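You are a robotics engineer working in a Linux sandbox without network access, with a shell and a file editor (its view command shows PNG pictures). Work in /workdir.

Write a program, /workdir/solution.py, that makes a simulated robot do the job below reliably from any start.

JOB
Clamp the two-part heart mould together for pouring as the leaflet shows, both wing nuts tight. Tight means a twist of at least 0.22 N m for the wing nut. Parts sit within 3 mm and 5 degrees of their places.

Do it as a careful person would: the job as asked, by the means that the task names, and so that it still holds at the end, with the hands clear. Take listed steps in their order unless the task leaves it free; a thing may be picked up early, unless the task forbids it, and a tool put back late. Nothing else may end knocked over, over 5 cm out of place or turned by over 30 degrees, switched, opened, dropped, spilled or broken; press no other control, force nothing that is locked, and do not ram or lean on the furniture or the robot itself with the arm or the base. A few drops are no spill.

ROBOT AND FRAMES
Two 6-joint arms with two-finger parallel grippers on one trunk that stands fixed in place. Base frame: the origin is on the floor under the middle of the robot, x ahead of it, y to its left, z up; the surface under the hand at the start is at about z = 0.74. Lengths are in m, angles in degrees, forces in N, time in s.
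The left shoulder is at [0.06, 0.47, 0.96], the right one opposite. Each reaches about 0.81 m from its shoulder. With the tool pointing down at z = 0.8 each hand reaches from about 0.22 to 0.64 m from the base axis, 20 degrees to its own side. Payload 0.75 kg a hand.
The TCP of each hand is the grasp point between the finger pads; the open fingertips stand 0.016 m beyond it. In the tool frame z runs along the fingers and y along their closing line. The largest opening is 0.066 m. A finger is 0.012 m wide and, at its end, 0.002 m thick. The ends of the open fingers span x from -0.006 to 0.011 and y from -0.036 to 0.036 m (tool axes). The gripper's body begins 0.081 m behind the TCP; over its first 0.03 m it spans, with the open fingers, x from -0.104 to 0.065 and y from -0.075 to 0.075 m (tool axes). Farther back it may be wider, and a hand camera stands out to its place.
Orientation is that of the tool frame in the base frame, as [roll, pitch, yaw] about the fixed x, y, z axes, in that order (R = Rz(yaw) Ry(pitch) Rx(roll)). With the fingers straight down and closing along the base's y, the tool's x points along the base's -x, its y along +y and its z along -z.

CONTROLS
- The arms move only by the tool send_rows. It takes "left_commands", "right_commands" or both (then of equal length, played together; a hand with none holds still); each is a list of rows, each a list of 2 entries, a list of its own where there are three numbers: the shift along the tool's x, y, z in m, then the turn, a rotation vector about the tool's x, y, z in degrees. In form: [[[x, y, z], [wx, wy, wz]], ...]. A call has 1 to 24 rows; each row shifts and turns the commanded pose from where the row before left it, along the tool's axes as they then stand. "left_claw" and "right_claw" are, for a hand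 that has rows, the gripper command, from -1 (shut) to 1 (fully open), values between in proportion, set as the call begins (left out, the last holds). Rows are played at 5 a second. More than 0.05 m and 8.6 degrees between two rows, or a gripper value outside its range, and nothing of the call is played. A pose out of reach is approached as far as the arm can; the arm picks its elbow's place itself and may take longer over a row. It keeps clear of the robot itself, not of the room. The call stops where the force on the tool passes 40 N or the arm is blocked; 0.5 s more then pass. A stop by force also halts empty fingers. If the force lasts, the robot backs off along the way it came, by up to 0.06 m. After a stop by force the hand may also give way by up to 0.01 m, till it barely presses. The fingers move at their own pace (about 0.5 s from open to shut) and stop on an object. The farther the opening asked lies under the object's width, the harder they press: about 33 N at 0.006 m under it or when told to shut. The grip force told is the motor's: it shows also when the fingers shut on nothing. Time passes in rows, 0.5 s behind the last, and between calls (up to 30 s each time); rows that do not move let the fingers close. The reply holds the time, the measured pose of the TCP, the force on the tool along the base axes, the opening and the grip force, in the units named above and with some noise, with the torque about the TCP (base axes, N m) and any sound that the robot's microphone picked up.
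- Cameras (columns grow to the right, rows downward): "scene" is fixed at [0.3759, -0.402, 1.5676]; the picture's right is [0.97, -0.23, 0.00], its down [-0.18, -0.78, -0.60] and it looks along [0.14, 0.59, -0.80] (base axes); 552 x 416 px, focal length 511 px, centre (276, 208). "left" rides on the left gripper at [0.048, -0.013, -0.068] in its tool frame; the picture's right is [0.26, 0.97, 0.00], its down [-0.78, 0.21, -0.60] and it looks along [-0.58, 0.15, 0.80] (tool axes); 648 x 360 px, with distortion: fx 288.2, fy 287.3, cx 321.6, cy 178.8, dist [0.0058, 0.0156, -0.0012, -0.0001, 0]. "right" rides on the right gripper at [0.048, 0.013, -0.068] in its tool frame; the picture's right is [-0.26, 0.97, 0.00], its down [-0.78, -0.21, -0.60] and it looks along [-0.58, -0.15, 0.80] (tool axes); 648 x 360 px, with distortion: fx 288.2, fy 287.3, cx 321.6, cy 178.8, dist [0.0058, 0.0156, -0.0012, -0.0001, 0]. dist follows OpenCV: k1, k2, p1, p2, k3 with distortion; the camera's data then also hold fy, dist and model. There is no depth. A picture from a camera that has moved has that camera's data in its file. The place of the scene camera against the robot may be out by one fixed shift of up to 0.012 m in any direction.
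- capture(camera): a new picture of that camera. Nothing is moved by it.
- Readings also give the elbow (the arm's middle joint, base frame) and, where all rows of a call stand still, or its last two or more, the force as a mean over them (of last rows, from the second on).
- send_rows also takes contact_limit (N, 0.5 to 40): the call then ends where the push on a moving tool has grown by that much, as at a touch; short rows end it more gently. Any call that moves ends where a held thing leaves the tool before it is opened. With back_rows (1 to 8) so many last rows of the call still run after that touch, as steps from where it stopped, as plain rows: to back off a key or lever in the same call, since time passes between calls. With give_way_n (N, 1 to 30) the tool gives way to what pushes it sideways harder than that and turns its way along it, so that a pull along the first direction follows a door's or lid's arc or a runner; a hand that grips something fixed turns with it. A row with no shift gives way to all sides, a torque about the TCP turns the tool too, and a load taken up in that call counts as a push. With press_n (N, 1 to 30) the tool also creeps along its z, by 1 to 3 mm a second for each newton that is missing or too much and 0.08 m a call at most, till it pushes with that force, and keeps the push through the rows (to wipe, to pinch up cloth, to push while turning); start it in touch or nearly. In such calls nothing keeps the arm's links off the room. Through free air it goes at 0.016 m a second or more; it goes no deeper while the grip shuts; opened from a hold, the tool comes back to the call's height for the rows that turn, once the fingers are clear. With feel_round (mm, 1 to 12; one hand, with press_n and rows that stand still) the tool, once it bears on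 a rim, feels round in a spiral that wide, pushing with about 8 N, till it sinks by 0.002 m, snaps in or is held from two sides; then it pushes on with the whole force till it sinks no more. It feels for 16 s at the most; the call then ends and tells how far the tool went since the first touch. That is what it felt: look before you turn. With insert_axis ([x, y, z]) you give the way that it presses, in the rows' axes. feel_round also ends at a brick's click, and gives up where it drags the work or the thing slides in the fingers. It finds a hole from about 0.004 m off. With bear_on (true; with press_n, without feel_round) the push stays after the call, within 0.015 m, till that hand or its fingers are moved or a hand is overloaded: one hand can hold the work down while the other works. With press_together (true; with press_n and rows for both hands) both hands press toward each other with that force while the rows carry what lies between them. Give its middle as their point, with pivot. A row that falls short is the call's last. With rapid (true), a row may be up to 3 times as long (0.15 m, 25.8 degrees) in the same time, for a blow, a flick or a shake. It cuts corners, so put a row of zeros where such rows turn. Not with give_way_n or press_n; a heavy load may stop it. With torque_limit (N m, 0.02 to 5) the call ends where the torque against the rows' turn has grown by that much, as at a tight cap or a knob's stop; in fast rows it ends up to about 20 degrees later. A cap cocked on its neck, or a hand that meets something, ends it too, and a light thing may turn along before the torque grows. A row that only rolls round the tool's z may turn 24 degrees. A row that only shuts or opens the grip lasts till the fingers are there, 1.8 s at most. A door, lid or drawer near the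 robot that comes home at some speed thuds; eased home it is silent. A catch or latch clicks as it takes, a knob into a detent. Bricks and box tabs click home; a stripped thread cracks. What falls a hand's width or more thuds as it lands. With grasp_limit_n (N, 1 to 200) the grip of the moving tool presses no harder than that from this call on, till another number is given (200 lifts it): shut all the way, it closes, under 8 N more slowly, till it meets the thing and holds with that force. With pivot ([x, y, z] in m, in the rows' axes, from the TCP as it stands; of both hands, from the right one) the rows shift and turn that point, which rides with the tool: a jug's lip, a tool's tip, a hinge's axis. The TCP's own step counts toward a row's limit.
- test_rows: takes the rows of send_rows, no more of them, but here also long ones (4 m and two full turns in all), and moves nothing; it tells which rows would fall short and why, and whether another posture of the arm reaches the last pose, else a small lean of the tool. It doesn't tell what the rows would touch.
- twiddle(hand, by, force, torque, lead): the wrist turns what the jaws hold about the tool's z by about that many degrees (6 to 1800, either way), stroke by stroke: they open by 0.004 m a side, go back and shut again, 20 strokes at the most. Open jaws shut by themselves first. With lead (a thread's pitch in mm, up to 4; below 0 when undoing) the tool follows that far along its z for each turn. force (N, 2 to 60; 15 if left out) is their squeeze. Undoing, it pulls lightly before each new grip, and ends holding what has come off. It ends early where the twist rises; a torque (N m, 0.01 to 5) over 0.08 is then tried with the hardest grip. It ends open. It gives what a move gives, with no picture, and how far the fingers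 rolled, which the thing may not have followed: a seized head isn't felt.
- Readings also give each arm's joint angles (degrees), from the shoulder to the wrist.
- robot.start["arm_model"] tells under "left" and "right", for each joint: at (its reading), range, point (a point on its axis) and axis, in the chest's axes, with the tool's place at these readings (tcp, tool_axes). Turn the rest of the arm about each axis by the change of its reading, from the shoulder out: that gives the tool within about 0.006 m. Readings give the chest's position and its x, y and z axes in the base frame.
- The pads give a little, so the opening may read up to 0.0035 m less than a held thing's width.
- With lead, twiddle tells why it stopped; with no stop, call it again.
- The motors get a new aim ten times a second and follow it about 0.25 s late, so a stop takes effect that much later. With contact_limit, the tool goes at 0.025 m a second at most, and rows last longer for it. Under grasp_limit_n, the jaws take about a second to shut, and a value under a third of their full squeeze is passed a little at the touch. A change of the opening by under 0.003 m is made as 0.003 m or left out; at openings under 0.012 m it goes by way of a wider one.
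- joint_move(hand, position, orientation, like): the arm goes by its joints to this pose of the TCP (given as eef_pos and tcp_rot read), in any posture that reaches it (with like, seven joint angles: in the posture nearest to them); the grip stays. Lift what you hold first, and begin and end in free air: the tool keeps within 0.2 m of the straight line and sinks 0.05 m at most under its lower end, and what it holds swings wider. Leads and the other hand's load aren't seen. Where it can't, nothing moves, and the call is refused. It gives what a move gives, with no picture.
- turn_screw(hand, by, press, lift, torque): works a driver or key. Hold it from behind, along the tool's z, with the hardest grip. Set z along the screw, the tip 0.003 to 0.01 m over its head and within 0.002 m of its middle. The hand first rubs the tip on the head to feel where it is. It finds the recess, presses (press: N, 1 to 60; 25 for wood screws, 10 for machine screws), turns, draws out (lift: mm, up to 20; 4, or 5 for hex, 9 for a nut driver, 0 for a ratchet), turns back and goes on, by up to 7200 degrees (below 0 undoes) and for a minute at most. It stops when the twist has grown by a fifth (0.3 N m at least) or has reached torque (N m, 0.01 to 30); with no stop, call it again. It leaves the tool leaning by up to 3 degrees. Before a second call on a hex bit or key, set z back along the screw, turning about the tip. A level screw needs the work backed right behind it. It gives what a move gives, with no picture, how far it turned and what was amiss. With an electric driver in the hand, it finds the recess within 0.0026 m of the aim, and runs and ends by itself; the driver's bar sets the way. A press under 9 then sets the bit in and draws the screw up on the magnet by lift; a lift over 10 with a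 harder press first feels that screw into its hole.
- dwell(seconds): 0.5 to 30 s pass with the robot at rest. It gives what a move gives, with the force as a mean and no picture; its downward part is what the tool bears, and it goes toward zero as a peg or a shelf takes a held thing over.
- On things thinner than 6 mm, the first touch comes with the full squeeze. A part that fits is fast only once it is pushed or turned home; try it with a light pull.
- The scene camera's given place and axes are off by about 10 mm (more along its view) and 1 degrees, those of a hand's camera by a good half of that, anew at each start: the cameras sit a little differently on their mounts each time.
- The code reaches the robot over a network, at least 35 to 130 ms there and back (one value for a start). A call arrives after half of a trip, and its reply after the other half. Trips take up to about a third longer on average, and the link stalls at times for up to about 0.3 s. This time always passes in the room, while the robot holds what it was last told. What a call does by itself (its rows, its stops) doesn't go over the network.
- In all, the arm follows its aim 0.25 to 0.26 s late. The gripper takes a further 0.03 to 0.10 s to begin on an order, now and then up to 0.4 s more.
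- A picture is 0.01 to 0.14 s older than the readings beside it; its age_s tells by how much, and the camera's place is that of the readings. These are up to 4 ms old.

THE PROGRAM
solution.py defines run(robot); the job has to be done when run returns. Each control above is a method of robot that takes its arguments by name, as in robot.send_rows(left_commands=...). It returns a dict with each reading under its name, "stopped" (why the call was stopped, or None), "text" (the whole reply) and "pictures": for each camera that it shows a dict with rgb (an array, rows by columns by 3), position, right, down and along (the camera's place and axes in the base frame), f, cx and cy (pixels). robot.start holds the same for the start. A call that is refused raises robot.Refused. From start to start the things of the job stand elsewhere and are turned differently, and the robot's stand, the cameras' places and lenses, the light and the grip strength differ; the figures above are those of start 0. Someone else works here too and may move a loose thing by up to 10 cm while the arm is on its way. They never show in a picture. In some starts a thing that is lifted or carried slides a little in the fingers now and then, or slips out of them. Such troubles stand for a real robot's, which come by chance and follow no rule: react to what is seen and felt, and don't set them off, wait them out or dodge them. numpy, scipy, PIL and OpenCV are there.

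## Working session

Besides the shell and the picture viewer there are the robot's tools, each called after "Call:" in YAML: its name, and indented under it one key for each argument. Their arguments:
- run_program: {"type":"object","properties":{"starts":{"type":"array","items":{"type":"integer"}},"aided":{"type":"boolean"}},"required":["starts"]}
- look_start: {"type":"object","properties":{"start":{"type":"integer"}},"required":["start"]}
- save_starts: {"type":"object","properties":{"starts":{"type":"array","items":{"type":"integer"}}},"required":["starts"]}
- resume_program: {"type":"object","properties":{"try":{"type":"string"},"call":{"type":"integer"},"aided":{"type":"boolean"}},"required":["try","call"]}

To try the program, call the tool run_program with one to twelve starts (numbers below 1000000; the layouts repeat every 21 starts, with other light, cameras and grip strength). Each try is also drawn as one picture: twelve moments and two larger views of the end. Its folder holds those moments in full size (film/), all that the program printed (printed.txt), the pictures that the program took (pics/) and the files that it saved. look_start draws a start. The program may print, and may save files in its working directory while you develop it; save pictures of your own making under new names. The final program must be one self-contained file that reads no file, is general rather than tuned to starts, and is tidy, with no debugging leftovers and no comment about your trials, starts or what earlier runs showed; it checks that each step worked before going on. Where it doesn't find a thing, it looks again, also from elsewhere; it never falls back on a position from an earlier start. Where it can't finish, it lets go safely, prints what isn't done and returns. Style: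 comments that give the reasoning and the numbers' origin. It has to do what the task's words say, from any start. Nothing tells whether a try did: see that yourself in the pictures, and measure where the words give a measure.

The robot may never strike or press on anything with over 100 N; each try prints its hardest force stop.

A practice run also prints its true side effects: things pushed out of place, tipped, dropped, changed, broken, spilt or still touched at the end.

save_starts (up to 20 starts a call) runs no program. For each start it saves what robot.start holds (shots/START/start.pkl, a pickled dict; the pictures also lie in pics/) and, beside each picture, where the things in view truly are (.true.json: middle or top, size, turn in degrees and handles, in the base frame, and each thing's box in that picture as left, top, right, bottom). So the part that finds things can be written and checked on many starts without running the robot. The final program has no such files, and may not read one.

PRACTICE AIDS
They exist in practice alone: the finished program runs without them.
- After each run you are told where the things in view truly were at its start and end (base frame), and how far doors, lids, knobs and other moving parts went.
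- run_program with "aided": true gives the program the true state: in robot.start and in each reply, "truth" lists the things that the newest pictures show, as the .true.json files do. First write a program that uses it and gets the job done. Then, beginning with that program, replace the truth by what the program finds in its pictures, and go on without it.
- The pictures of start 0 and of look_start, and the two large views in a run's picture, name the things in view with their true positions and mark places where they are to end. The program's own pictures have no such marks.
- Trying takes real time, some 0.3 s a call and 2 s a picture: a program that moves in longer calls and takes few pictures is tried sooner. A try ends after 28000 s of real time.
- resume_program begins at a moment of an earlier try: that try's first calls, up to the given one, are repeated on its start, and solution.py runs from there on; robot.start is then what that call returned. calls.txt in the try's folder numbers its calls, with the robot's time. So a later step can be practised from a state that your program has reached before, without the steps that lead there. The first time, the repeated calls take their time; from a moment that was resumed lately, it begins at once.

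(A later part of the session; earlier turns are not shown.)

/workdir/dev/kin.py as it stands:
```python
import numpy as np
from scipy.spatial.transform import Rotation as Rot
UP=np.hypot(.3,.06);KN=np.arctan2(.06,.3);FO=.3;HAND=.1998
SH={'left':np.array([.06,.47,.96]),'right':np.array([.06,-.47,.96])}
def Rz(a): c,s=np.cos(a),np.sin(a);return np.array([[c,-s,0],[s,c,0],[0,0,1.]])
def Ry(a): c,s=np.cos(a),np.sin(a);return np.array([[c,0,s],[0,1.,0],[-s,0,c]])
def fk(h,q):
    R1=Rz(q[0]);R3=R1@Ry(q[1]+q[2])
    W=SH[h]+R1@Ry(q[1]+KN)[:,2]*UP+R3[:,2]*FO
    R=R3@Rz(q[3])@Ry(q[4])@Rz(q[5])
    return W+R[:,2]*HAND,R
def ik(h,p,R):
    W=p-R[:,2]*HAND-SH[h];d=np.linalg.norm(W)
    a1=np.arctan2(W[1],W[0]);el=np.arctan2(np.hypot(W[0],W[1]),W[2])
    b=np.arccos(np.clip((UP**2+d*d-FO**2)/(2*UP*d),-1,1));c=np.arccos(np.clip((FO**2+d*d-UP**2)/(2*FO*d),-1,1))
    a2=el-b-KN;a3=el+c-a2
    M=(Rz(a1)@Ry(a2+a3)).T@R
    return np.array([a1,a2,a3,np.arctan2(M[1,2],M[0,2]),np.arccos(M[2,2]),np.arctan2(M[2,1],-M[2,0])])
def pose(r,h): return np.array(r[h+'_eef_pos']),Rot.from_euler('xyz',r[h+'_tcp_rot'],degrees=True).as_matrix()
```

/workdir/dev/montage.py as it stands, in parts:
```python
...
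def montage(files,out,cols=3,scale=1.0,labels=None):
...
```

View /workdir/view/a.png

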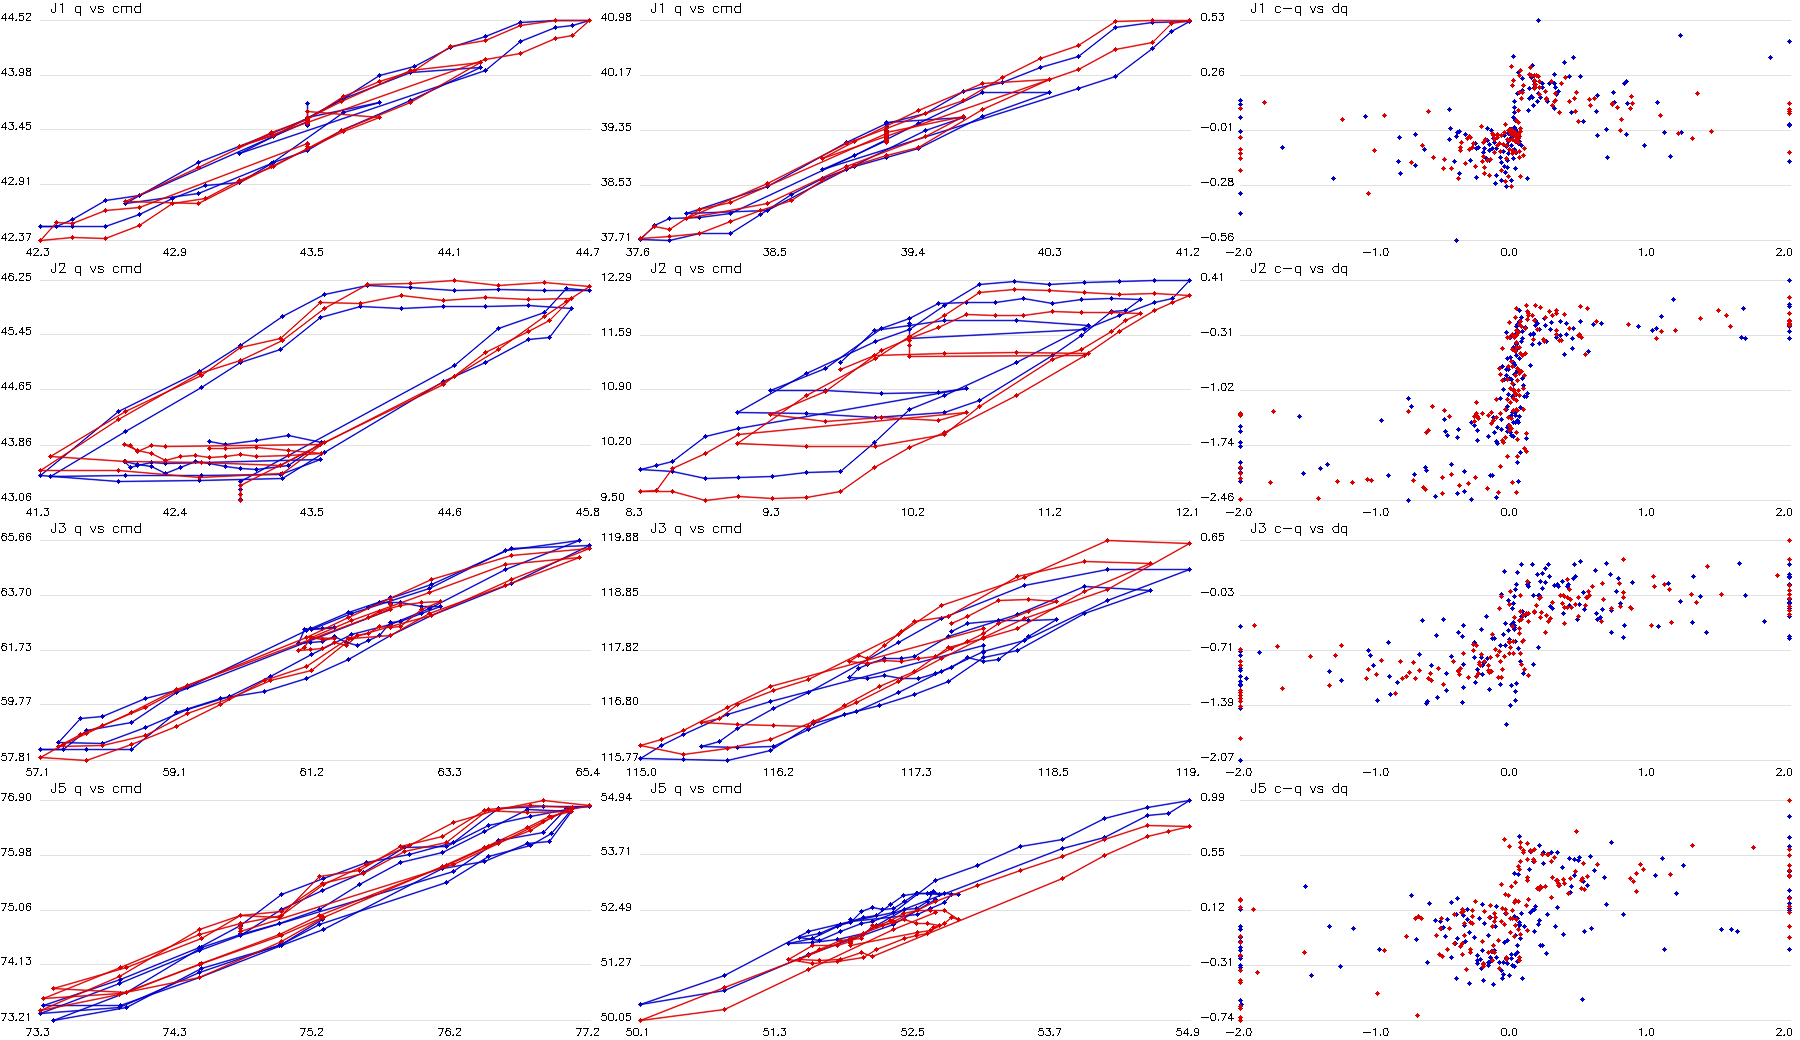

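```bash
cd /workdir && python3 - <<'E'
import json,cv2,numpy as np
W=900
im=np.full((W,W,3),255,np.uint8)
col={'pink':(200,100,255),'blue':(255,150,0),'clamp bar':(30,70,130),'pour':(0,120,255),'parts':(80,190,200),'clamp base':(0,0,0),'wing':(150,150,150),'core':(0,220,220),'cott':(200,200,255)}
f=lambda a,b:(int(W/2+a*250),int(W/3-b*250))
for t in np.arange(-2,2,.25):
    cv2.line(im,f(t,-3),f(t,3),(230,230,230));cv2.line(im,f(-3,t),f(3,t),(230,230,230));cv2.putText(im,f'{t:.2f}',f(t,1.1),0,.4,(0,0,0));cv2.putText(im,f'{t:.2f}',f(-1.75,t),0,.4,(0,0,0))
teals=[]
for i in range(21):
  for c in ['scene','left','right']:
    I=cv2.GaussianBlur(cv2.imread(f'shots/{i}/pics/000_{c}.png').astype(np.float32),(0,0),.8)+4
    a=np.log(I[...,2]/I[...,1]);b=np.log(I[...,0]/I[...,1]);v=I.max(2)
    m=(a<-.2)&(b<.15)&(b>-.35)&(v>55)
    ta,tb=np.median(a[m]),np.median(b[m]);teals.append((ta,tb,np.median(v[m])))
    idx=np.random.choice(m.sum(),40)
    for x,y in zip(a[m][idx]-ta,b[m][idx]-tb): cv2.circle(im,f(x-.45,y-.03),1,(120,160,0),-1)
    for t in json.load(open(f'shots/{i}/pics/000_{c}.true.json'))['things']:
        k=[k for k in col if t['name'].startswith(k)]
        if not k or 'rest' in t['name'] or 'box' not in t: continue
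        x0,y0,x1,y1=t['box'];cx,cy=(x0+x1)//2,(y0+y1)//2;w,h=max(1,(x1-x0)//5),max(1,(y1-y0)//5)
        s=(slice(max(0,cy-h),cy+h),slice(max(0,cx-w),cx+w))
        A,B,V=a[s].ravel(),b[s].ravel(),v[s].ravel()
        ok=V>70
        if ok.sum()<4: continue
        for j in np.random.choice(np.flatnonzero(ok),12): cv2.circle(im,f(A[j]-ta-.45,B[j]-tb-.03),1,col[k[0]],-1)
cv2.imwrite('view/a.png',im)
t=np.array(teals);print(t.min(0),np.median(t,0),t.max(0),t.std(0))
E
ls -la --time-style=full-iso runs/006*/calls.txt runs/005*/calls.txt runs/006*/solution.py
```

```text
[-4.5877534e-01 -8.9194976e-02  9.7882057e+01] [-3.7951067e-01 -1.7214922e-03  1.4160312e+02] [-2.2176658e-01  5.1120270e-02  1.9539157e+02] [ 0.03757246  0.02751849 19.783243  ]
-rw-r--r-- 1 agent agent  849 1970-01-01 00:00:00.000000000 +0000 runs/005_start13/calls.txt
-rw-r--r-- 1 agent agent 3456 1970-01-01 00:00:00.000000000 +0000 runs/006_start6/calls.txt
-rw-r--r-- 1 agent agent 3502 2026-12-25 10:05:37.991822676 +0000 runs/006_start6/solution.py
-rw-r--r-- 1 agent agent 3458 1970-01-01 00:00:00.000000000 +0000 runs/006_start9/calls.txt
-rw-r--r-- 1 agent agent 3502 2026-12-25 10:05:37.489686076 +0000 runs/006_start9/solution.py
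```

View /workdir/view/a.png

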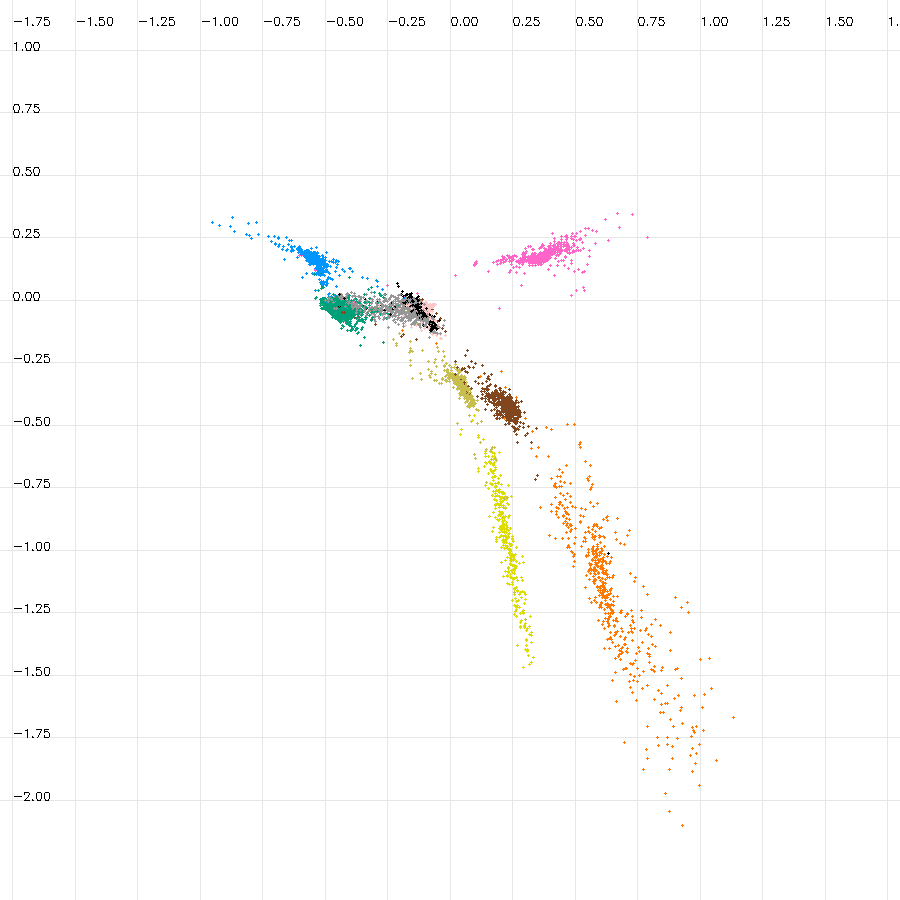

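```bash
cd /workdir && cat > dev/explib2.py <<'E'
import numpy as np, pickle, time, os, cv2
from scipy.spatial.transform import Rotation as Rot
E
sed -n '3,100p' dev/kin.py >> dev/explib2.py; cat >> dev/explib2.py <<'E'
LOG=[]
Z=[[0,0,0],[0,0,0]]
def down(yaw=0,pitch=0,roll=0):
    return Rz(np.radians(yaw))@Ry(-np.radians(pitch))@Rot.from_euler('x',roll,degrees=True).as_matrix()@np.diag([-1.,1,-1])
def reach(h,p,R): return np.linalg.norm(p-R[:,2]*HAND-SH[h])
class X:
    def __init__(s,robot):
        s.r=robot; s.last=robot.start; s.cmd={}; s.out=open('out.txt','w')
        s.note(robot.start,'start')
    def note(s,rep,tag):
        s.last={**s.last,**rep}
        pics={c:{**p,'rgb':cv2.imencode('.png',p['rgb'])[1]} for c,p in (rep.get('pictures') or {}).items()}
        LOG.append((tag,{**s.last,'pictures':pics,'cmd':dict(s.cmd)}))
    def say(s,*a): print(*a,file=s.out,flush=True)
    def call(s,name,tag='',**k):
        rep=getattr(s.r,name)(**k); s.note(rep,tag or name); r=s.last
        h='left' if ('left_commands' in k or k.get('hand')=='left' or k.get('camera')=='left') else 'right'
        s.say(f"{len(LOG)-1} {name} {tag} t={r['t']} {h} pos={r[h+'_eef_pos']} rot={r[h+'_tcp_rot']} F={r[h+'_contact_force']} T={r[h+'_ft_torque']} w={r[h+'_grip_width']} gf={r[h+'_grip_force']} stop={r['stopped']}")
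        return rep
    def jm(s,h,p,R,tag=''):
        s.cmd[h]=(np.array(p,float),R)
        return s.call('joint_move',tag,hand=h,position=list(map(float,p)),orientation=Rot.from_matrix(R).as_euler('xyz',degrees=True).tolist())
    def path(s,h,p0,R0,p,R,step=0.035):
        q0,q1=ik(h,p0,R0),ik(h,p,R)
        ang=np.degrees(max(np.linalg.norm(Rot.from_matrix(R0.T@R).as_rotvec()),abs(q1[5]-q0[5]-(q1[0]-q0[0]))))
        n=int(max(1,np.ceil(np.linalg.norm(p-p0)/step),np.ceil(ang/7)))
        while True:
            rows=[];pp,RR=p0,R0
            for i in range(1,n+1):
                t=i/n;z=R0[:,2]*(1-t)+R[:,2]*t;z/=np.linalg.norm(z)
                x=np.cross([0,1.,0],z);x/=np.linalg.norm(x);Rt=np.c_[x,np.cross(z,x),z];pt=p0+(p-p0)*t
                q=ik(h,pt,Rt);q[5]=q0[5]*(1-t)+q1[5]*t;pt,Rt=fk(h,q)
                rows.append([(RR.T@(pt-pp)).tolist(),np.degrees(Rot.from_matrix(RR.T@Rt).as_rotvec()).tolist()]);pp,RR=pt,Rt
            if max(np.linalg.norm(r[1]) for r in rows)<8.5 and max(np.linalg.norm(r[0]) for r in rows)<.049: return rows,(pp,RR)
            n+=1
    def mv(s,h,way,tag='',hold=0,**k):
        rows=[];c=s.cmd[h]
        for p,R in way:
            r,c=s.path(h,*c,np.array(p,float),R);rows+=r
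        rows+=[Z]*hold;s.cmd[h]=c
        for i in range(0,len(rows),24): rep=s.call('send_rows',tag,**{h+'_commands':rows[i:i+24]},**k)
        return rep
    def cap(s,c,tag=''): return s.call('capture',tag,camera=c)
    def save(s): pickle.dump(LOG,open('log.pkl','wb'))
E
cat dev/explib2.py > solution.py; cat >> solution.py <<'E'
def run(robot):
    x=X(robot)
    rng=np.random.default_rng(int(robot.start['left_eef_pos'][0]*1e4))
    try:
        home={'left':[0.25,0.42,1.02],'right':[0.25,-0.42,1.02]}
        for h in home: x.jm(h,home[h],down(0))
        x.cap('scene')
        T={(t['name'],tuple(t['centre'])):t for r in (robot.start,x.last) for t in r['truth']}
        for h in home:
            for c in (0.5,0,-0.5,-0.8,-1):
                x.call('send_rows','claw',**{h+'_commands':[Z]*3,h+'_claw':c}); x.cap(h,'claw')
            x.call('send_rows','claw',**{h+'_commands':[Z]*3,h+'_claw':1})
            for (n,c),t in T.items():
                if any(k in n for k in ('cottage','rest','leaflet','pin')): continue
                c=np.array(c);top=t['foot_top_z'][1];got=0;want=10 if 'base' in n else 3
                if np.linalg.norm((c-SH[h])[:2])>.74: continue
                az=np.degrees(np.arctan2(*(c-SH[h])[1::-1]))
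                views=[]
                for k in range(600):
                    lean=Rot.from_rotvec(np.r_[rng.normal(size=2)*.3,0]).as_matrix()
                    R=lean@down(az+rng.uniform(-150,150))
                    if R[2,2]>-.75: continue
                    look=R@np.array([-.42,0,.9])
                    if look[2]>-.7: continue
                    cam=np.r_[c[:2],.755]+np.r_[rng.normal(size=2)*.01,0]-look*rng.uniform(.16,.26)*(1.2 if 'base' in n else 1)
                    p=cam-R@np.array([.048,0,-.068]);q=np.degrees(ik(h,p,R))
                    if reach(h,p,R)>.595 or p[2]<max(.855,top+.06) or abs(q[5])>165 or q[4]>120 or q[4]<20 or abs(q[3])>70 or p[0]>.66: continue
                    views.append((q[5],p,R))
                    if len(views)==want: break
                for _,p,R in sorted(views,key=lambda v:v[0]):
                    p0,R0=x.cmd[h]
                    x.mv(h,[(np.r_[p0[:2],max(p0[2],.9)],R0),(np.r_[p[:2],max(p[2],.9)],R),(p,R)],n,hold=1); x.cap(h,n)
            x.mv(h,[(home[h],down(0))])
    finally:
        x.save()
E
```

```text
(no output)
```

Call:
run_program:
  starts: [0,1,5,6,9,10]
  aided: true

```text
start 0: the program ran to its end; ended at 171 s after 105 calls; force stops 0; side effects: none; picture: runs/007_start0/film.png
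truly, at the start (base frame, m): clamp base middle [0.487, 0.135, 0.774], turned -87.0 degrees; pink mould half middle [0.378, 0.087, 0.75], turned 82.0 degrees; core pin middle [0.553, -0.101, 0.765], turned -107.0 degrees; core pin middle [0.541, -0.139, 0.765], turned -107.0 degrees; blue mould half middle [0.559, 0.323, 0.749], turned 8.0 degrees; clamp bar middle [0.589, 0.068, 0.756], turned -93.0 degrees; pouring funnel middle [0.425, -0.075, 0.765], turned 125.0 degrees; wing nut middle [0.352, -0.028, 0.748], turned -154.0 degrees; wing nut middle [0.645, -0.176, 0.748], turned 172.0 degrees; parts block middle [0.54, -0.144, 0.75], turned -107.0 degrees; clamp bar rest middle [0.589, 0.068, 0.746], turned -93.0 degrees
truly, at the end (base frame, m): clamp base middle [0.487, 0.135, 0.774], turned -87.0 degrees; pink mould half middle [0.378, 0.087, 0.75], turned 82.0 degrees; core pin middle [0.553, -0.101, 0.765], turned -107.0 degrees; core pin middle [0.541, -0.139, 0.765], turned -107.0 degrees; blue mould half middle [0.559, 0.323, 0.749], turned 8.0 degrees; clamp bar middle [0.589, 0.068, 0.756], turned -93.0 degrees; pouring funnel middle [0.425, -0.075, 0.765], turned 125.0 degrees; wing nut middle [0.352, -0.028, 0.748], turned -154.0 degrees; wing nut middle [0.645, -0.176, 0.748], turned 172.0 degrees; cottage ridge beam middle [0.514, 0.51, 0.746], turned -90.0 degrees; cottage roof slab middle [0.514, 0.583, 0.754], turned 90.0 degrees

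start 1: the program ran to its end; ended at 176 s after 110 calls; force stops 0; side effects: none; picture: runs/007_start1/film.png
truly, at the start (base frame, m): clamp base middle [0.341, 0.02, 0.774], turned 141.0 degrees; pink mould half middle [0.339, 0.224, 0.75], turned 92.0 degrees; blue mould half middle [0.567, 0.227, 0.749], turned -99.0 degrees; clamp bar middle [0.617, -0.018, 0.756], turned -66.0 degrees; pouring funnel middle [0.512, -0.371, 0.765], turned 27.0 degrees; wing nut middle [0.522, 0.123, 0.748], turned 12.0 degrees; wing nut middle [0.298, -0.332, 0.748], turned 161.0 degrees; clamp bar rest middle [0.617, -0.018, 0.746], turned -66.0 degrees; parts block middle [0.533, -0.208, 0.75], turned -126.0 degrees; cottage ridge beam middle [0.514, 0.36, 0.746], turned -90.0 degrees
truly, at the end (base frame, m): clamp base middle [0.341, 0.02, 0.774], turned 141.0 degrees; pink mould half middle [0.339, 0.224, 0.75], turned 92.0 degrees; core pin middle [0.559, -0.171, 0.765], turned -126.0 degrees; core pin middle [0.536, -0.204, 0.765], turned -126.0 degrees; blue mould half middle [0.567, 0.227, 0.749], turned -99.0 degrees; clamp bar middle [0.617, -0.018, 0.756], turned -66.0 degrees; pouring funnel middle [0.512, -0.371, 0.765], turned 27.0 degrees; wing nut middle [0.522, 0.123, 0.748], turned 12.0 degrees; wing nut middle [0.298, -0.332, 0.748], turned 161.0 degrees; cottage roof slab middle [0.514, 0.433, 0.754], turned 90.0 degrees; cottage ridge beam middle [0.514, 0.36, 0.746], turned -90.0 degrees; parts block middle [0.533, -0.208, 0.75], turned -126.0 degrees

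start 5: the program ran to its end; ended at 171 s after 108 calls; force stops 0; side effects: none; picture: runs/007_start5/film.png
truly, at the start (base frame, m): clamp base middle [0.404, 0.005, 0.774], turned 32.0 degrees; pink mould half middle [0.317, 0.217, 0.75], turned 80.0 degrees; core pin middle [0.562, -0.143, 0.765], turned -102.0 degrees; core pin middle [0.554, -0.183, 0.765], turned -102.0 degrees; blue mould half middle [0.446, 0.295, 0.749], turned 67.0 degrees; clamp bar middle [0.594, 0.045, 0.756], turned -93.0 degrees; pouring funnel middle [0.289, -0.246, 0.765], turned 37.0 degrees; wing nut middle [0.635, -0.105, 0.748], turned 95.0 degrees; wing nut middle [0.57, -0.324, 0.748], turned 21.0 degrees; parts block middle [0.553, -0.188, 0.75], turned -102.0 degrees; clamp bar rest middle [0.594, 0.045, 0.746], turned -93.0 degrees
truly, at the end (base frame, m): clamp base middle [0.404, 0.005, 0.774], turned 32.0 degrees; pink mould half middle [0.317, 0.217, 0.75], turned 80.0 degrees; blue mould half middle [0.446, 0.295, 0.749], turned 67.0 degrees; clamp bar middle [0.594, 0.045, 0.756], turned -93.0 degrees; pouring funnel middle [0.289, -0.246, 0.765], turned 37.0 degrees; wing nut middle [0.635, -0.105, 0.748], turned 95.0 degrees; wing nut middle [0.57, -0.324, 0.748], turned 21.0 degrees; cottage ridge beam middle [0.514, 0.41, 0.746], turned -90.0 degrees; cottage roof slab middle [0.514, 0.483, 0.754], turned 90.0 degrees

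start 6: the program ran to its end; ended at 174 s after 117 calls; force stops 0; side effects: none; picture: runs/007_start6/film.png
truly, at the start (base frame, m): clamp base middle [0.408, -0.009, 0.774], turned -117.0 degrees; pink mould half middle [0.388, 0.301, 0.75], turned 177.0 degrees; core pin middle [0.572, -0.135, 0.765], turned -91.0 degrees; core pin middle [0.572, -0.175, 0.765], turned -91.0 degrees; blue mould half middle [0.528, 0.208, 0.749], turned 13.0 degrees; clamp bar middle [0.585, 0.039, 0.756], turned -60.0 degrees; pouring funnel middle [0.651, -0.238, 0.765], turned -10.0 degrees; wing nut middle [0.466, -0.212, 0.748], turned 143.0 degrees; wing nut middle [0.441, -0.268, 0.748], turned 30.0 degrees; parts block middle [0.572, -0.18, 0.75], turned -91.0 degrees; clamp bar rest middle [0.585, 0.039, 0.746], turned -60.0 degrees
truly, at the end (base frame, m): clamp base middle [0.408, -0.009, 0.774], turned -117.0 degrees; pink mould half middle [0.388, 0.301, 0.75], turned 177.0 degrees; core pin middle [0.572, -0.135, 0.765], turned -91.0 degrees; core pin middle [0.572, -0.175, 0.765], turned -91.0 degrees; blue mould half middle [0.528, 0.208, 0.749], turned 13.0 degrees; clamp bar middle [0.585, 0.039, 0.756], turned -60.0 degrees; pouring funnel middle [0.651, -0.238, 0.765], turned -10.0 degrees; wing nut middle [0.466, -0.212, 0.748], turned 143.0 degrees; wing nut middle [0.441, -0.268, 0.748], turned 30.0 degrees; cottage ridge beam middle [0.514, 0.41, 0.746], turned -90.0 degrees; cottage roof slab middle [0.514, 0.483, 0.754], turned 90.0 degrees; cottage roof slab middle [0.514, 0.562, 0.754], turned -90.0 degrees

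start 9: the program ran to its end; ended at 193 s after 121 calls; force stops 0; side effects: none; picture: runs/007_start9/film.png
truly, at the start (base frame, m): clamp base middle [0.366, -0.091, 0.774], turned 55.0 degrees; pink mould half middle [0.451, 0.281, 0.75], turned 9.0 degrees; core pin middle [0.584, -0.073, 0.765], turned -93.0 degrees; core pin middle [0.582, -0.113, 0.765], turned -93.0 degrees; blue mould half middle [0.622, 0.274, 0.749], turned -175.0 degrees; clamp bar middle [0.533, 0.12, 0.756], turned -88.0 degrees; pouring funnel middle [0.511, -0.255, 0.765], turned 106.0 degrees; wing nut middle [0.369, 0.172, 0.748], turned 20.0 degrees; wing nut middle [0.506, -0.022, 0.748], turned -4.0 degrees; clamp bar rest middle [0.533, 0.12, 0.746], turned -88.0 degrees; parts block middle [0.582, -0.118, 0.75], turned -93.0 degrees
truly, at the end (base frame, m): clamp base middle [0.366, -0.091, 0.774], turned 55.0 degrees; pink mould half middle [0.451, 0.281, 0.75], turned 9.0 degrees; core pin middle [0.584, -0.073, 0.765], turned -93.0 degrees; core pin middle [0.582, -0.113, 0.765], turned -93.0 degrees; blue mould half middle [0.622, 0.274, 0.749], turned -175.0 degrees; clamp bar middle [0.533, 0.12, 0.756], turned -88.0 degrees; pouring funnel middle [0.511, -0.255, 0.765], turned 106.0 degrees; wing nut middle [0.369, 0.172, 0.748], turned 20.0 degrees; wing nut middle [0.506, -0.022, 0.748], turned -4.0 degrees; cottage ridge beam middle [0.514, 0.46, 0.746], turned -90.0 degrees; cottage roof slab middle [0.514, 0.533, 0.754], turned 90.0 degrees; cottage roof slab middle [0.514, 0.612, 0.754], turned -90.0 degrees

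start 10: the program ran to its end; ended at 185 s after 124 calls; force stops 0; side effects: none; picture: runs/007_start10/film.png
truly, at the start (base frame, m): clamp base middle [0.335, 0.02, 0.774], turned 94.0 degrees; pink mould half middle [0.392, 0.24, 0.75], turned 77.0 degrees; core pin middle [0.563, -0.148, 0.765], turned -86.0 degrees; core pin middle [0.566, -0.188, 0.765], turned -86.0 degrees; blue mould half middle [0.561, 0.213, 0.749], turned -141.0 degrees; clamp bar middle [0.541, 0.026, 0.756], turned -116.0 degrees; pouring funnel middle [0.665, -0.174, 0.765], turned -120.0 degrees; wing nut middle [0.463, -0.233, 0.748], turned 49.0 degrees; wing nut middle [0.376, -0.15, 0.748], turned 73.0 degrees; parts block middle [0.566, -0.193, 0.75], turned -86.0 degrees; clamp bar rest middle [0.541, 0.026, 0.746], turned -116.0 degrees; cottage ridge beam middle [0.514, 0.41, 0.746], turned -90.0 degrees
truly, at the end (base frame, m): clamp base middle [0.335, 0.02, 0.774], turned 94.0 degrees; pink mould half middle [0.392, 0.24, 0.75], turned 77.0 degrees; blue mould half middle [0.561, 0.213, 0.749], turned -141.0 degrees; clamp bar middle [0.541, 0.026, 0.756], turned -116.0 degrees; pouring funnel middle [0.665, -0.174, 0.765], turned -120.0 degrees; wing nut middle [0.463, -0.233, 0.748], turned 49.0 degrees; wing nut middle [0.376, -0.15, 0.748], turned 73.0 degrees
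```

```bash
cd /workdir; grep -h -v 'stop=None' runs/007*/out.txt | cut -c1-30,170-400 | head; wc -l runs/007*/out.txt; df -h /workdir | tail -1
```

```text
   105 runs/007_start0/out.txt
   110 runs/007_start1/out.txt
   124 runs/007_start10/out.txt
   108 runs/007_start5/out.txt
   117 runs/007_start6/out.txt
   121 runs/007_start9/out.txt
   685 total
/dev/vda        252G  1.7G   80G   3% /
```

```bash
cd /workdir && cat > dev/data.py <<'E'
import pickle,cv2,numpy as np
from scipy.spatial.transform import Rotation as Rot
def load(run):
    L=pickle.load(open(f'/workdir/runs/{run}/log.pkl','rb'))
    for tag,r in L:
        for p in r['pictures'].values():
            if p['rgb'].ndim<3: p['rgb']=cv2.imdecode(p['rgb'],1)
    return L
E
python3 - <<'E'
import sys;sys.path.insert(0,'/workdir/dev')
from data import *;from montage import *
L=load('007_start5')
ims=[]
ps=[L[0][1]['pictures']['right']]+[r['pictures']['right'] for t,r in L if t=='claw' and 'right' in r['pictures']]
print([r['right_grip_width'] for t,r in L if t=='claw' and 'right' in r['pictures']])
for p in [ps[0],ps[1],ps[3],ps[4]]:
    i=(255*(p['rgb'][...,::-1]/255.)**.55).astype(np.uint8)
    i=cv2.resize(i,None,fx=1.5,fy=1.5,interpolation=cv2.INTER_CUBIC)
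    for x in range(0,648,50): cv2.putText(i,str(x),(int(x*1.5),10),0,.4,(0,0,255));cv2.line(i,(int(x*1.5),0),(int(x*1.5),540),(0,0,255),1) if x%100==0 else 0
    for y in range(0,360,50): cv2.putText(i,str(y),(0,int(y*1.5)),0,.4,(0,0,255));cv2.line(i,(0,int(y*1.5)),(972,int(y*1.5)),(0,0,255),1) if y%100==0 else 0
    ims.append(i)
montage(ims,'/workdir/view/a.png',2)
# given mount
import kin
for st in (0,5,9):
  s=pickle.load(open(f'/workdir/shots/{st}/start.pkl','rb'))
  for h in ('left','right'):
    p=s['pictures'][h];m=s['arm_model'][h];R=np.array(m['tool_axes']).T;t=np.array(m['tcp'])+s['chest position']
    print(h,np.round(R.T@(p['position']-t),4),np.round(R.T@np.c_[p['right'],p['down'],p['along']],4).T.ravel())
E
```

```text
[0.0499, 0.033, 0.0169, 0.006, 0.0]
left [ 0.0472 -0.0116 -0.067 ] [ 0.2566  0.9665 -0.0012 -0.7756  0.2051 -0.597  -0.5767  0.1541  0.8023]
right [ 0.0469  0.0119 -0.0672] [-0.2554  0.9668 -0.0011 -0.776  -0.2056 -0.5964 -0.5768 -0.1515  0.8028]
left [ 0.0476 -0.0134 -0.0674] [ 2.561e-01  9.667e-01  5.000e-04 -7.750e-01  2.057e-01 -5.977e-01
 -5.780e-01  1.526e-01  8.018e-01]
right [ 0.0489  0.0133 -0.0666] [-2.554e-01  9.667e-01  2.000e-04 -7.752e-01 -2.047e-01 -5.976e-01
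 -5.779e-01 -1.526e-01  8.018e-01]
left [ 0.0479 -0.0118 -0.0671] [ 2.551e-01  9.669e-01 -3.000e-04 -7.763e-01  2.046e-01 -5.964e-01
 -5.765e-01  1.524e-01  8.028e-01]
right [ 0.0475  0.0122 -0.0676] [-2.575e-01  9.663e-01 -1.000e-04 -7.760e-01 -2.066e-01 -5.961e-01
 -5.759e-01 -1.536e-01  8.030e-01]
```

View /workdir/view/a.png

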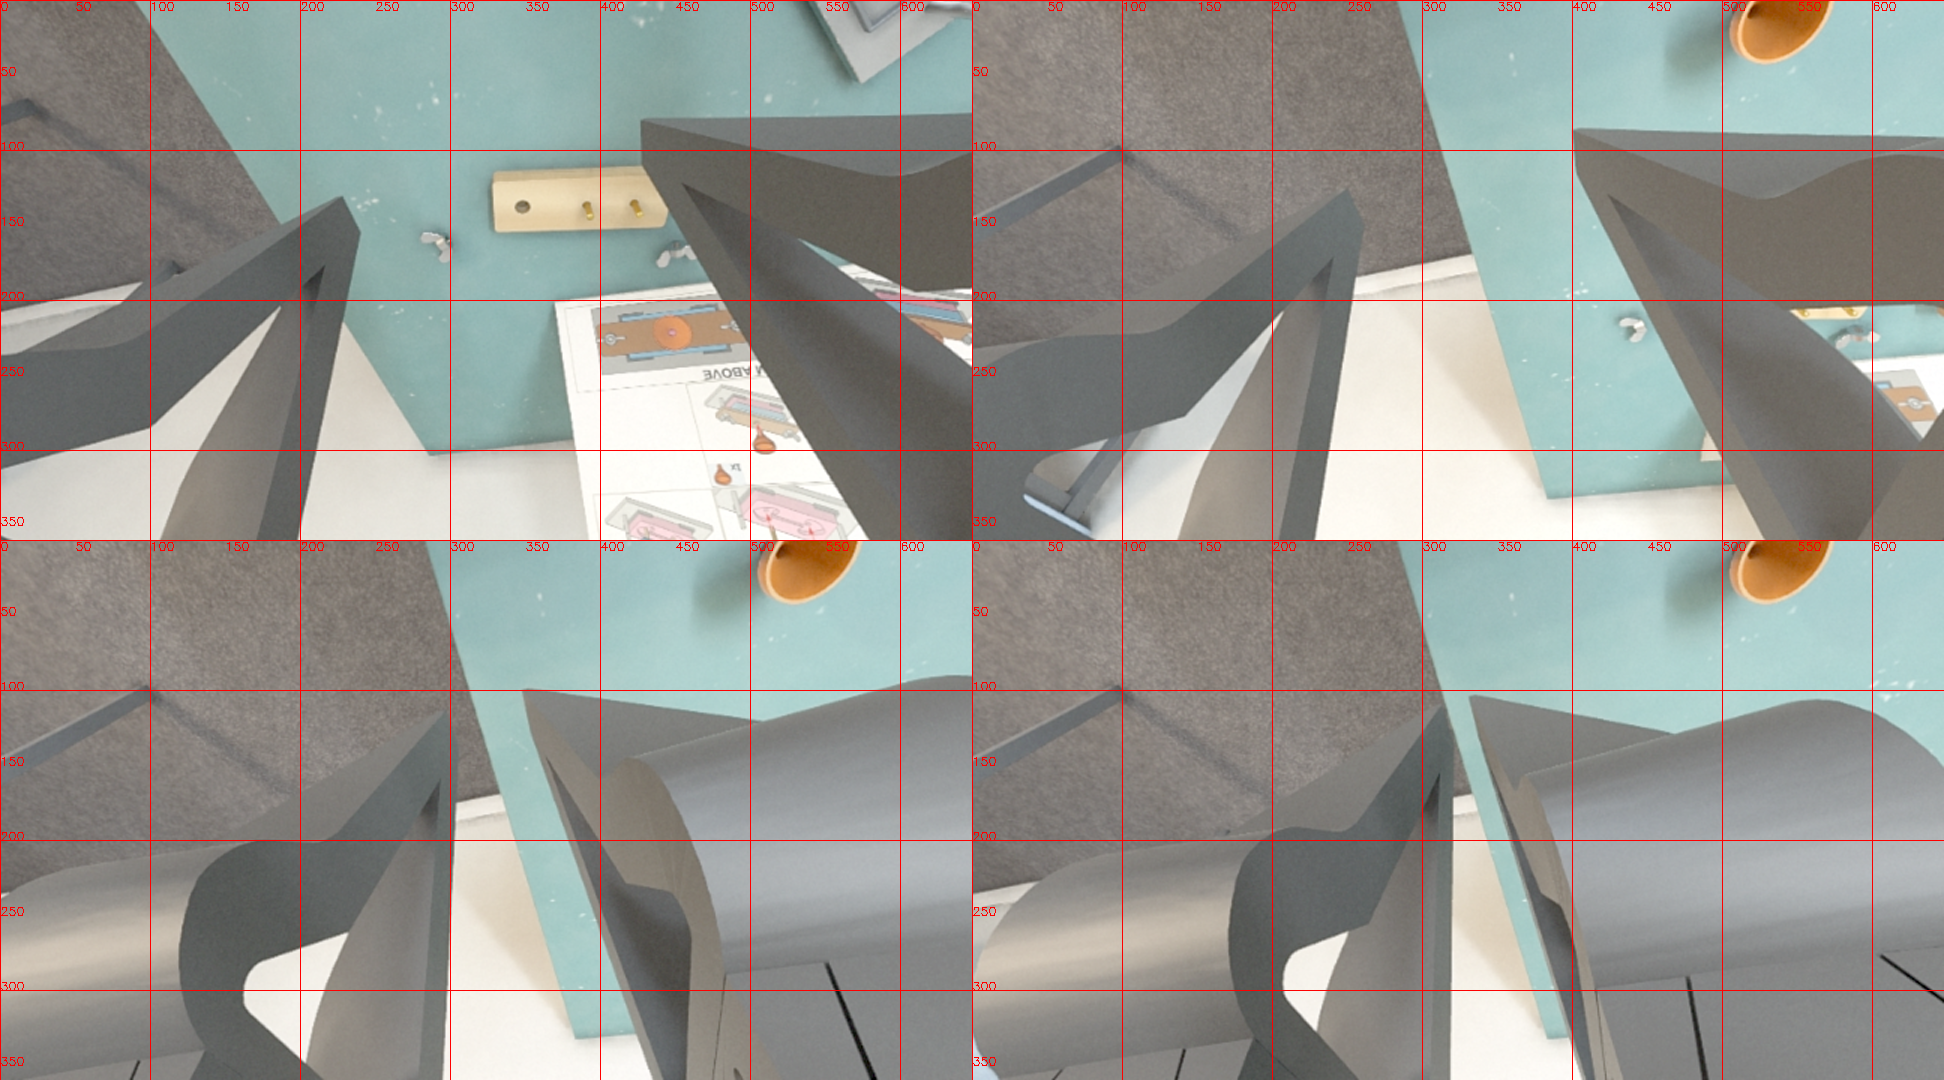

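```bash
cd /workdir && cat > dev/vis0.py <<'E'
import numpy as np, cv2
from scipy.spatial import ConvexHull
from scipy.spatial.transform import Rotation as Rot
OTHER,TEAL,GREY,PINK,BLUE,WARM,DARK=range(7)
def frame(p=(0,0,0),R=None):
    T=np.eye(4);T[:3,3]=p
    if R is not None:T[:3,:3]=R
    return T
def inv(T): return frame(-T[:3,:3].T@T[:3,3],T[:3,:3].T)
def apply(T,P): return P@T[:3,:3].T+T[:3,3]
def twist(v): return frame(v[:3],Rot.from_rotvec(v[3:]).as_matrix())
def untwist(T): return np.r_[T[:3,3],Rot.from_matrix(T[:3,:3]).as_rotvec()]
def flat(x,y,yaw,z=.74): return frame((x,y,z),Rot.from_euler('z',yaw).as_matrix())
class Picture:
    def __init__(s,d):
        s.rgb=d['rgb'].astype(np.float32);s.h,s.w=s.rgb.shape[:2]
        s.f=np.array([d['f'],d.get('fy',d['f'])]);s.c=np.array([d['cx'],d['cy']]);s.dist=np.array(d.get('dist',np.zeros(5)),float)
        s.given=frame(d['position'],Rot.from_matrix(np.c_[d['right'],d['down'],d['along']]).as_matrix())
        s.smooth=cv2.GaussianBlur(s.rgb,(0,0),.6)
        I=cv2.GaussianBlur(s.rgb,(0,0),.8)+4
        a=np.log(I[...,0]/I[...,1]);b=np.log(I[...,2]/I[...,1]);v=I.max(2)
        m=(a<-.2)&(b<.12)&(b>-.25)&(v>55)
        ta,tb,tv=(np.median(a[m]),np.median(b[m]),np.median(v[m])) if m.mean()>.03 else (-.38,0,140)
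        a=a-ta-.33;b=b-tb;s.a,s.b,s.v=a,b,v/tv
        L=np.zeros(a.shape,np.uint8)
        L[(a<-.17)&(b>-.25)]=TEAL
        L[(a>=-.17)&(a<.15)&(np.abs(b)<.18)]=GREY
        L[(a<-.2)&(b>.11)]=BLUE
        L[(a>=.15)&(b>-.25*a)]=PINK
        L[(a>0)&(b<-.18)&(b<-.5*a)]=WARM
        L[(s.v<.55)&(np.hypot(a,b)<.25)]=DARK
        s.label=L
    def project(s,P):
        z=np.maximum(P[...,2],1e-3);x,y=P[...,0]/z,P[...,1]/z
        r=np.minimum(x*x+y*y,3.);k1,k2,p1,p2,k3=s.dist;g=1+r*(k1+r*(k2+r*k3))
        return np.stack([x*g+2*p1*x*y+p2*(r+2*x*x),y*g+p1*(r+2*y*y)+2*p2*x*y],-1)*s.f+s.c
    def rays(s,uv):
        K=np.array([[s.f[0],0,s.c[0]],[0,s.f[1],s.c[1]],[0,0,1]])
        x=cv2.undistortPoints(np.asarray(uv,float).reshape(-1,1,2),K,s.dist).reshape(-1,2)
        return np.c_[x,np.ones(len(x))]
    def inside(s,uv,m=3): return (uv[...,0]>m)&(uv[...,0]<s.w-1-m)&(uv[...,1]>m)&(uv[...,1]<s.h-1-m)
    def sample(s,im,uv,mode=cv2.INTER_LINEAR):
        uv=uv.astype(np.float32);return cv2.remap(im,uv[...,0],uv[...,1],mode,borderMode=cv2.BORDER_REPLICATE)
    def edges(s,uv,n,reach,own,kind):
        """offset along n of the best edge, and its strength"""
        t=np.arange(-round(reach*2)-6,round(reach*2)+7)*.5
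        G=uv[:,None]+t[None,:,None]*n[:,None];side=np.c_[-n[:,1],n[:,0]][:,None]
        prof=sum(s.sample(s.smooth,G+k*side) for k in (-1,0,1))/3
        lab=s.sample(s.label,G,cv2.INTER_NEAREST)
        g=prof[:,6:-4]-prof[:,4:-6]
        mag=np.linalg.norm(g,axis=2);li,lo=lab[:,:-10],lab[:,10:];drop=-g.sum(2)
        own=own[:,None];kind=kind[:,None]
        ok=np.select([kind==0,kind==1,kind==2,kind==3],[(li==own)&(lo!=own)&((lo!=DARK)|(own==DARK)),(li==own)&(drop>0),(li==own)&(lo==own),drop<0],True)
        ok&=s.inside(G[:,5:-5],2)
        c=mag[:,1:-1];peak=(c>=mag[:,:-2])&(c>mag[:,2:])&ok[:,1:-1];tt=t[6:-6]
        sc=np.where(peak,np.minimum(c,60+.2*c)*np.exp(-.7*(tt/reach)**2),0);k=sc.argmax(1);i=np.arange(len(k))
        l,m,r=mag[i,k],mag[i,k+1],mag[i,k+2]
        return tt[k]+.25*(l-r)/np.minimum(l-2*m+r,-1e-6),np.where(sc[i,k]>0,m,0)
SIL,HOLE,CREASE,LIGHT,ANY=range(5)
def ring(r,z,c=(0,0),n=40):
    a=np.arange(n)*2*np.pi/n;return np.c_[c[0]+r*np.cos(a),c[1]+r*np.sin(a),np.full(n,z)]
def rrect(l,w,r,z,n=5):
    P=[]
    for k,(sx,sy) in enumerate([(1,1),(-1,1),(-1,-1),(1,-1)]):
        a=(k+np.linspace(0,1,n))*np.pi/2;P.append(np.c_[sx*(l/2-r)+r*np.cos(a),sy*(w/2-r)+r*np.sin(a),np.full(n,z)])
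    return np.vstack(P)
def planes(V): return np.unique(np.round(ConvexHull(V).equations,7),axis=0)
def blocked(eq,P,eye,slack=.0004):
    d=eye-P;L=np.linalg.norm(d,axis=1,keepdims=True);den=(d/L)@eq[:,:3].T;num=-(P@eq[:,:3].T+eq[:,3]+slack)
    den=np.where(np.abs(den)<1e-9,1e-9,den);t=num/den
    return np.maximum(np.where(den<0,t,0).max(1),0)<np.minimum(np.where(den>0,t,9).min(1),L[:,0])
def outline(V,Tco):
    """index pairs of the silhouette edges of a convex piece, material on the left in the picture"""
    C=apply(Tco,V);x=(C[:,:2]/np.maximum(C[:,2:],1e-3)).astype(np.float32)
    k=cv2.convexHull(x,returnPoints=False).ravel();return k,np.roll(k,-1)
E
cat > dev/fing.py <<'E'
import sys;sys.path.insert(0,'/workdir/dev')
from vis0 import *;from data import *;from kin import pose
from scipy.optimize import least_squares
np.set_printoptions(precision=4,suppress=True,linewidth=200)
def mount(h):
    s=1 if h=='right' else -1
    R=np.c_[[-.256*s,.9666,0],[-.7757,-.2053*s,-.5969],[-.577,-.1528*s,.8024]]
    return frame((.0477,.0125*s,-.0672),Rot.from_matrix(R).as_matrix())
if __name__=='__main__':
  for run in ('007_start5','007_start6'):
    L=load(run)
    for h in ('left','right'):
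        M=[untwist(inv(mount(h))@inv(frame(*pose(r,h)))@Picture(r['pictures'][h]).given) for t,r in L[1:] if h in r['pictures']]
        print(run,h,np.mean(M,0)*1000,np.std(M,0)*1000)
  # back-project finger corners
  p=Picture(load('007_start5')[0][1]['pictures']['right']);M=mount('right')
  for y,pts in ((-.033,[(228,131),(239,154),(200,360),(100,232),(215,177)]),(.033,[(427,80),(427,109),(582,360),(595,117),(454,121)])):
    d=p.rays(pts)@M[:3,:3].T;print((M[:3,3]+d*((y-M[1,3])/d[:,1:2]))*1000)
E
python3 dev/fing.py
```

```text
007_start5 left [-0.6932  0.1649 -0.0986 -0.2929  0.4275 -0.4746] [0.4362 0.3627 0.3713 0.7922 0.7105 0.7626]
007_start5 right [ 0.2142 -1.3703 -0.2524  0.0548  0.2041 -0.4298] [0.3219 0.2573 0.2688 0.748  0.7001 0.6845]
007_start6 left [-0.428   0.0152 -0.1587 -0.2515  1.7377 -0.1857] [0.4527 0.3772 0.3065 2.3789 0.9767 0.8763]
007_start6 right [ 0.2419  0.4371 -0.1913 -0.8269  0.8292 -0.5638] [0.3031 0.2179 0.1518 1.6904 1.5962 1.1865]
[[  9.2487 -33.      27.6977]
 [ -0.5565 -33.      27.1062]
 [-15.6597 -33.     -38.8306]
 [ 21.9424 -33.     -33.2207]
 [  4.9729 -33.       4.8927]]
[[ 16.9752  33.       9.2485]
 [  8.0877  33.      10.5357]
 [  1.8296  33.     -51.6283]
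 [ 30.7866  33.     -43.1476]
 [ 14.3483  33.     -10.1387]]
```

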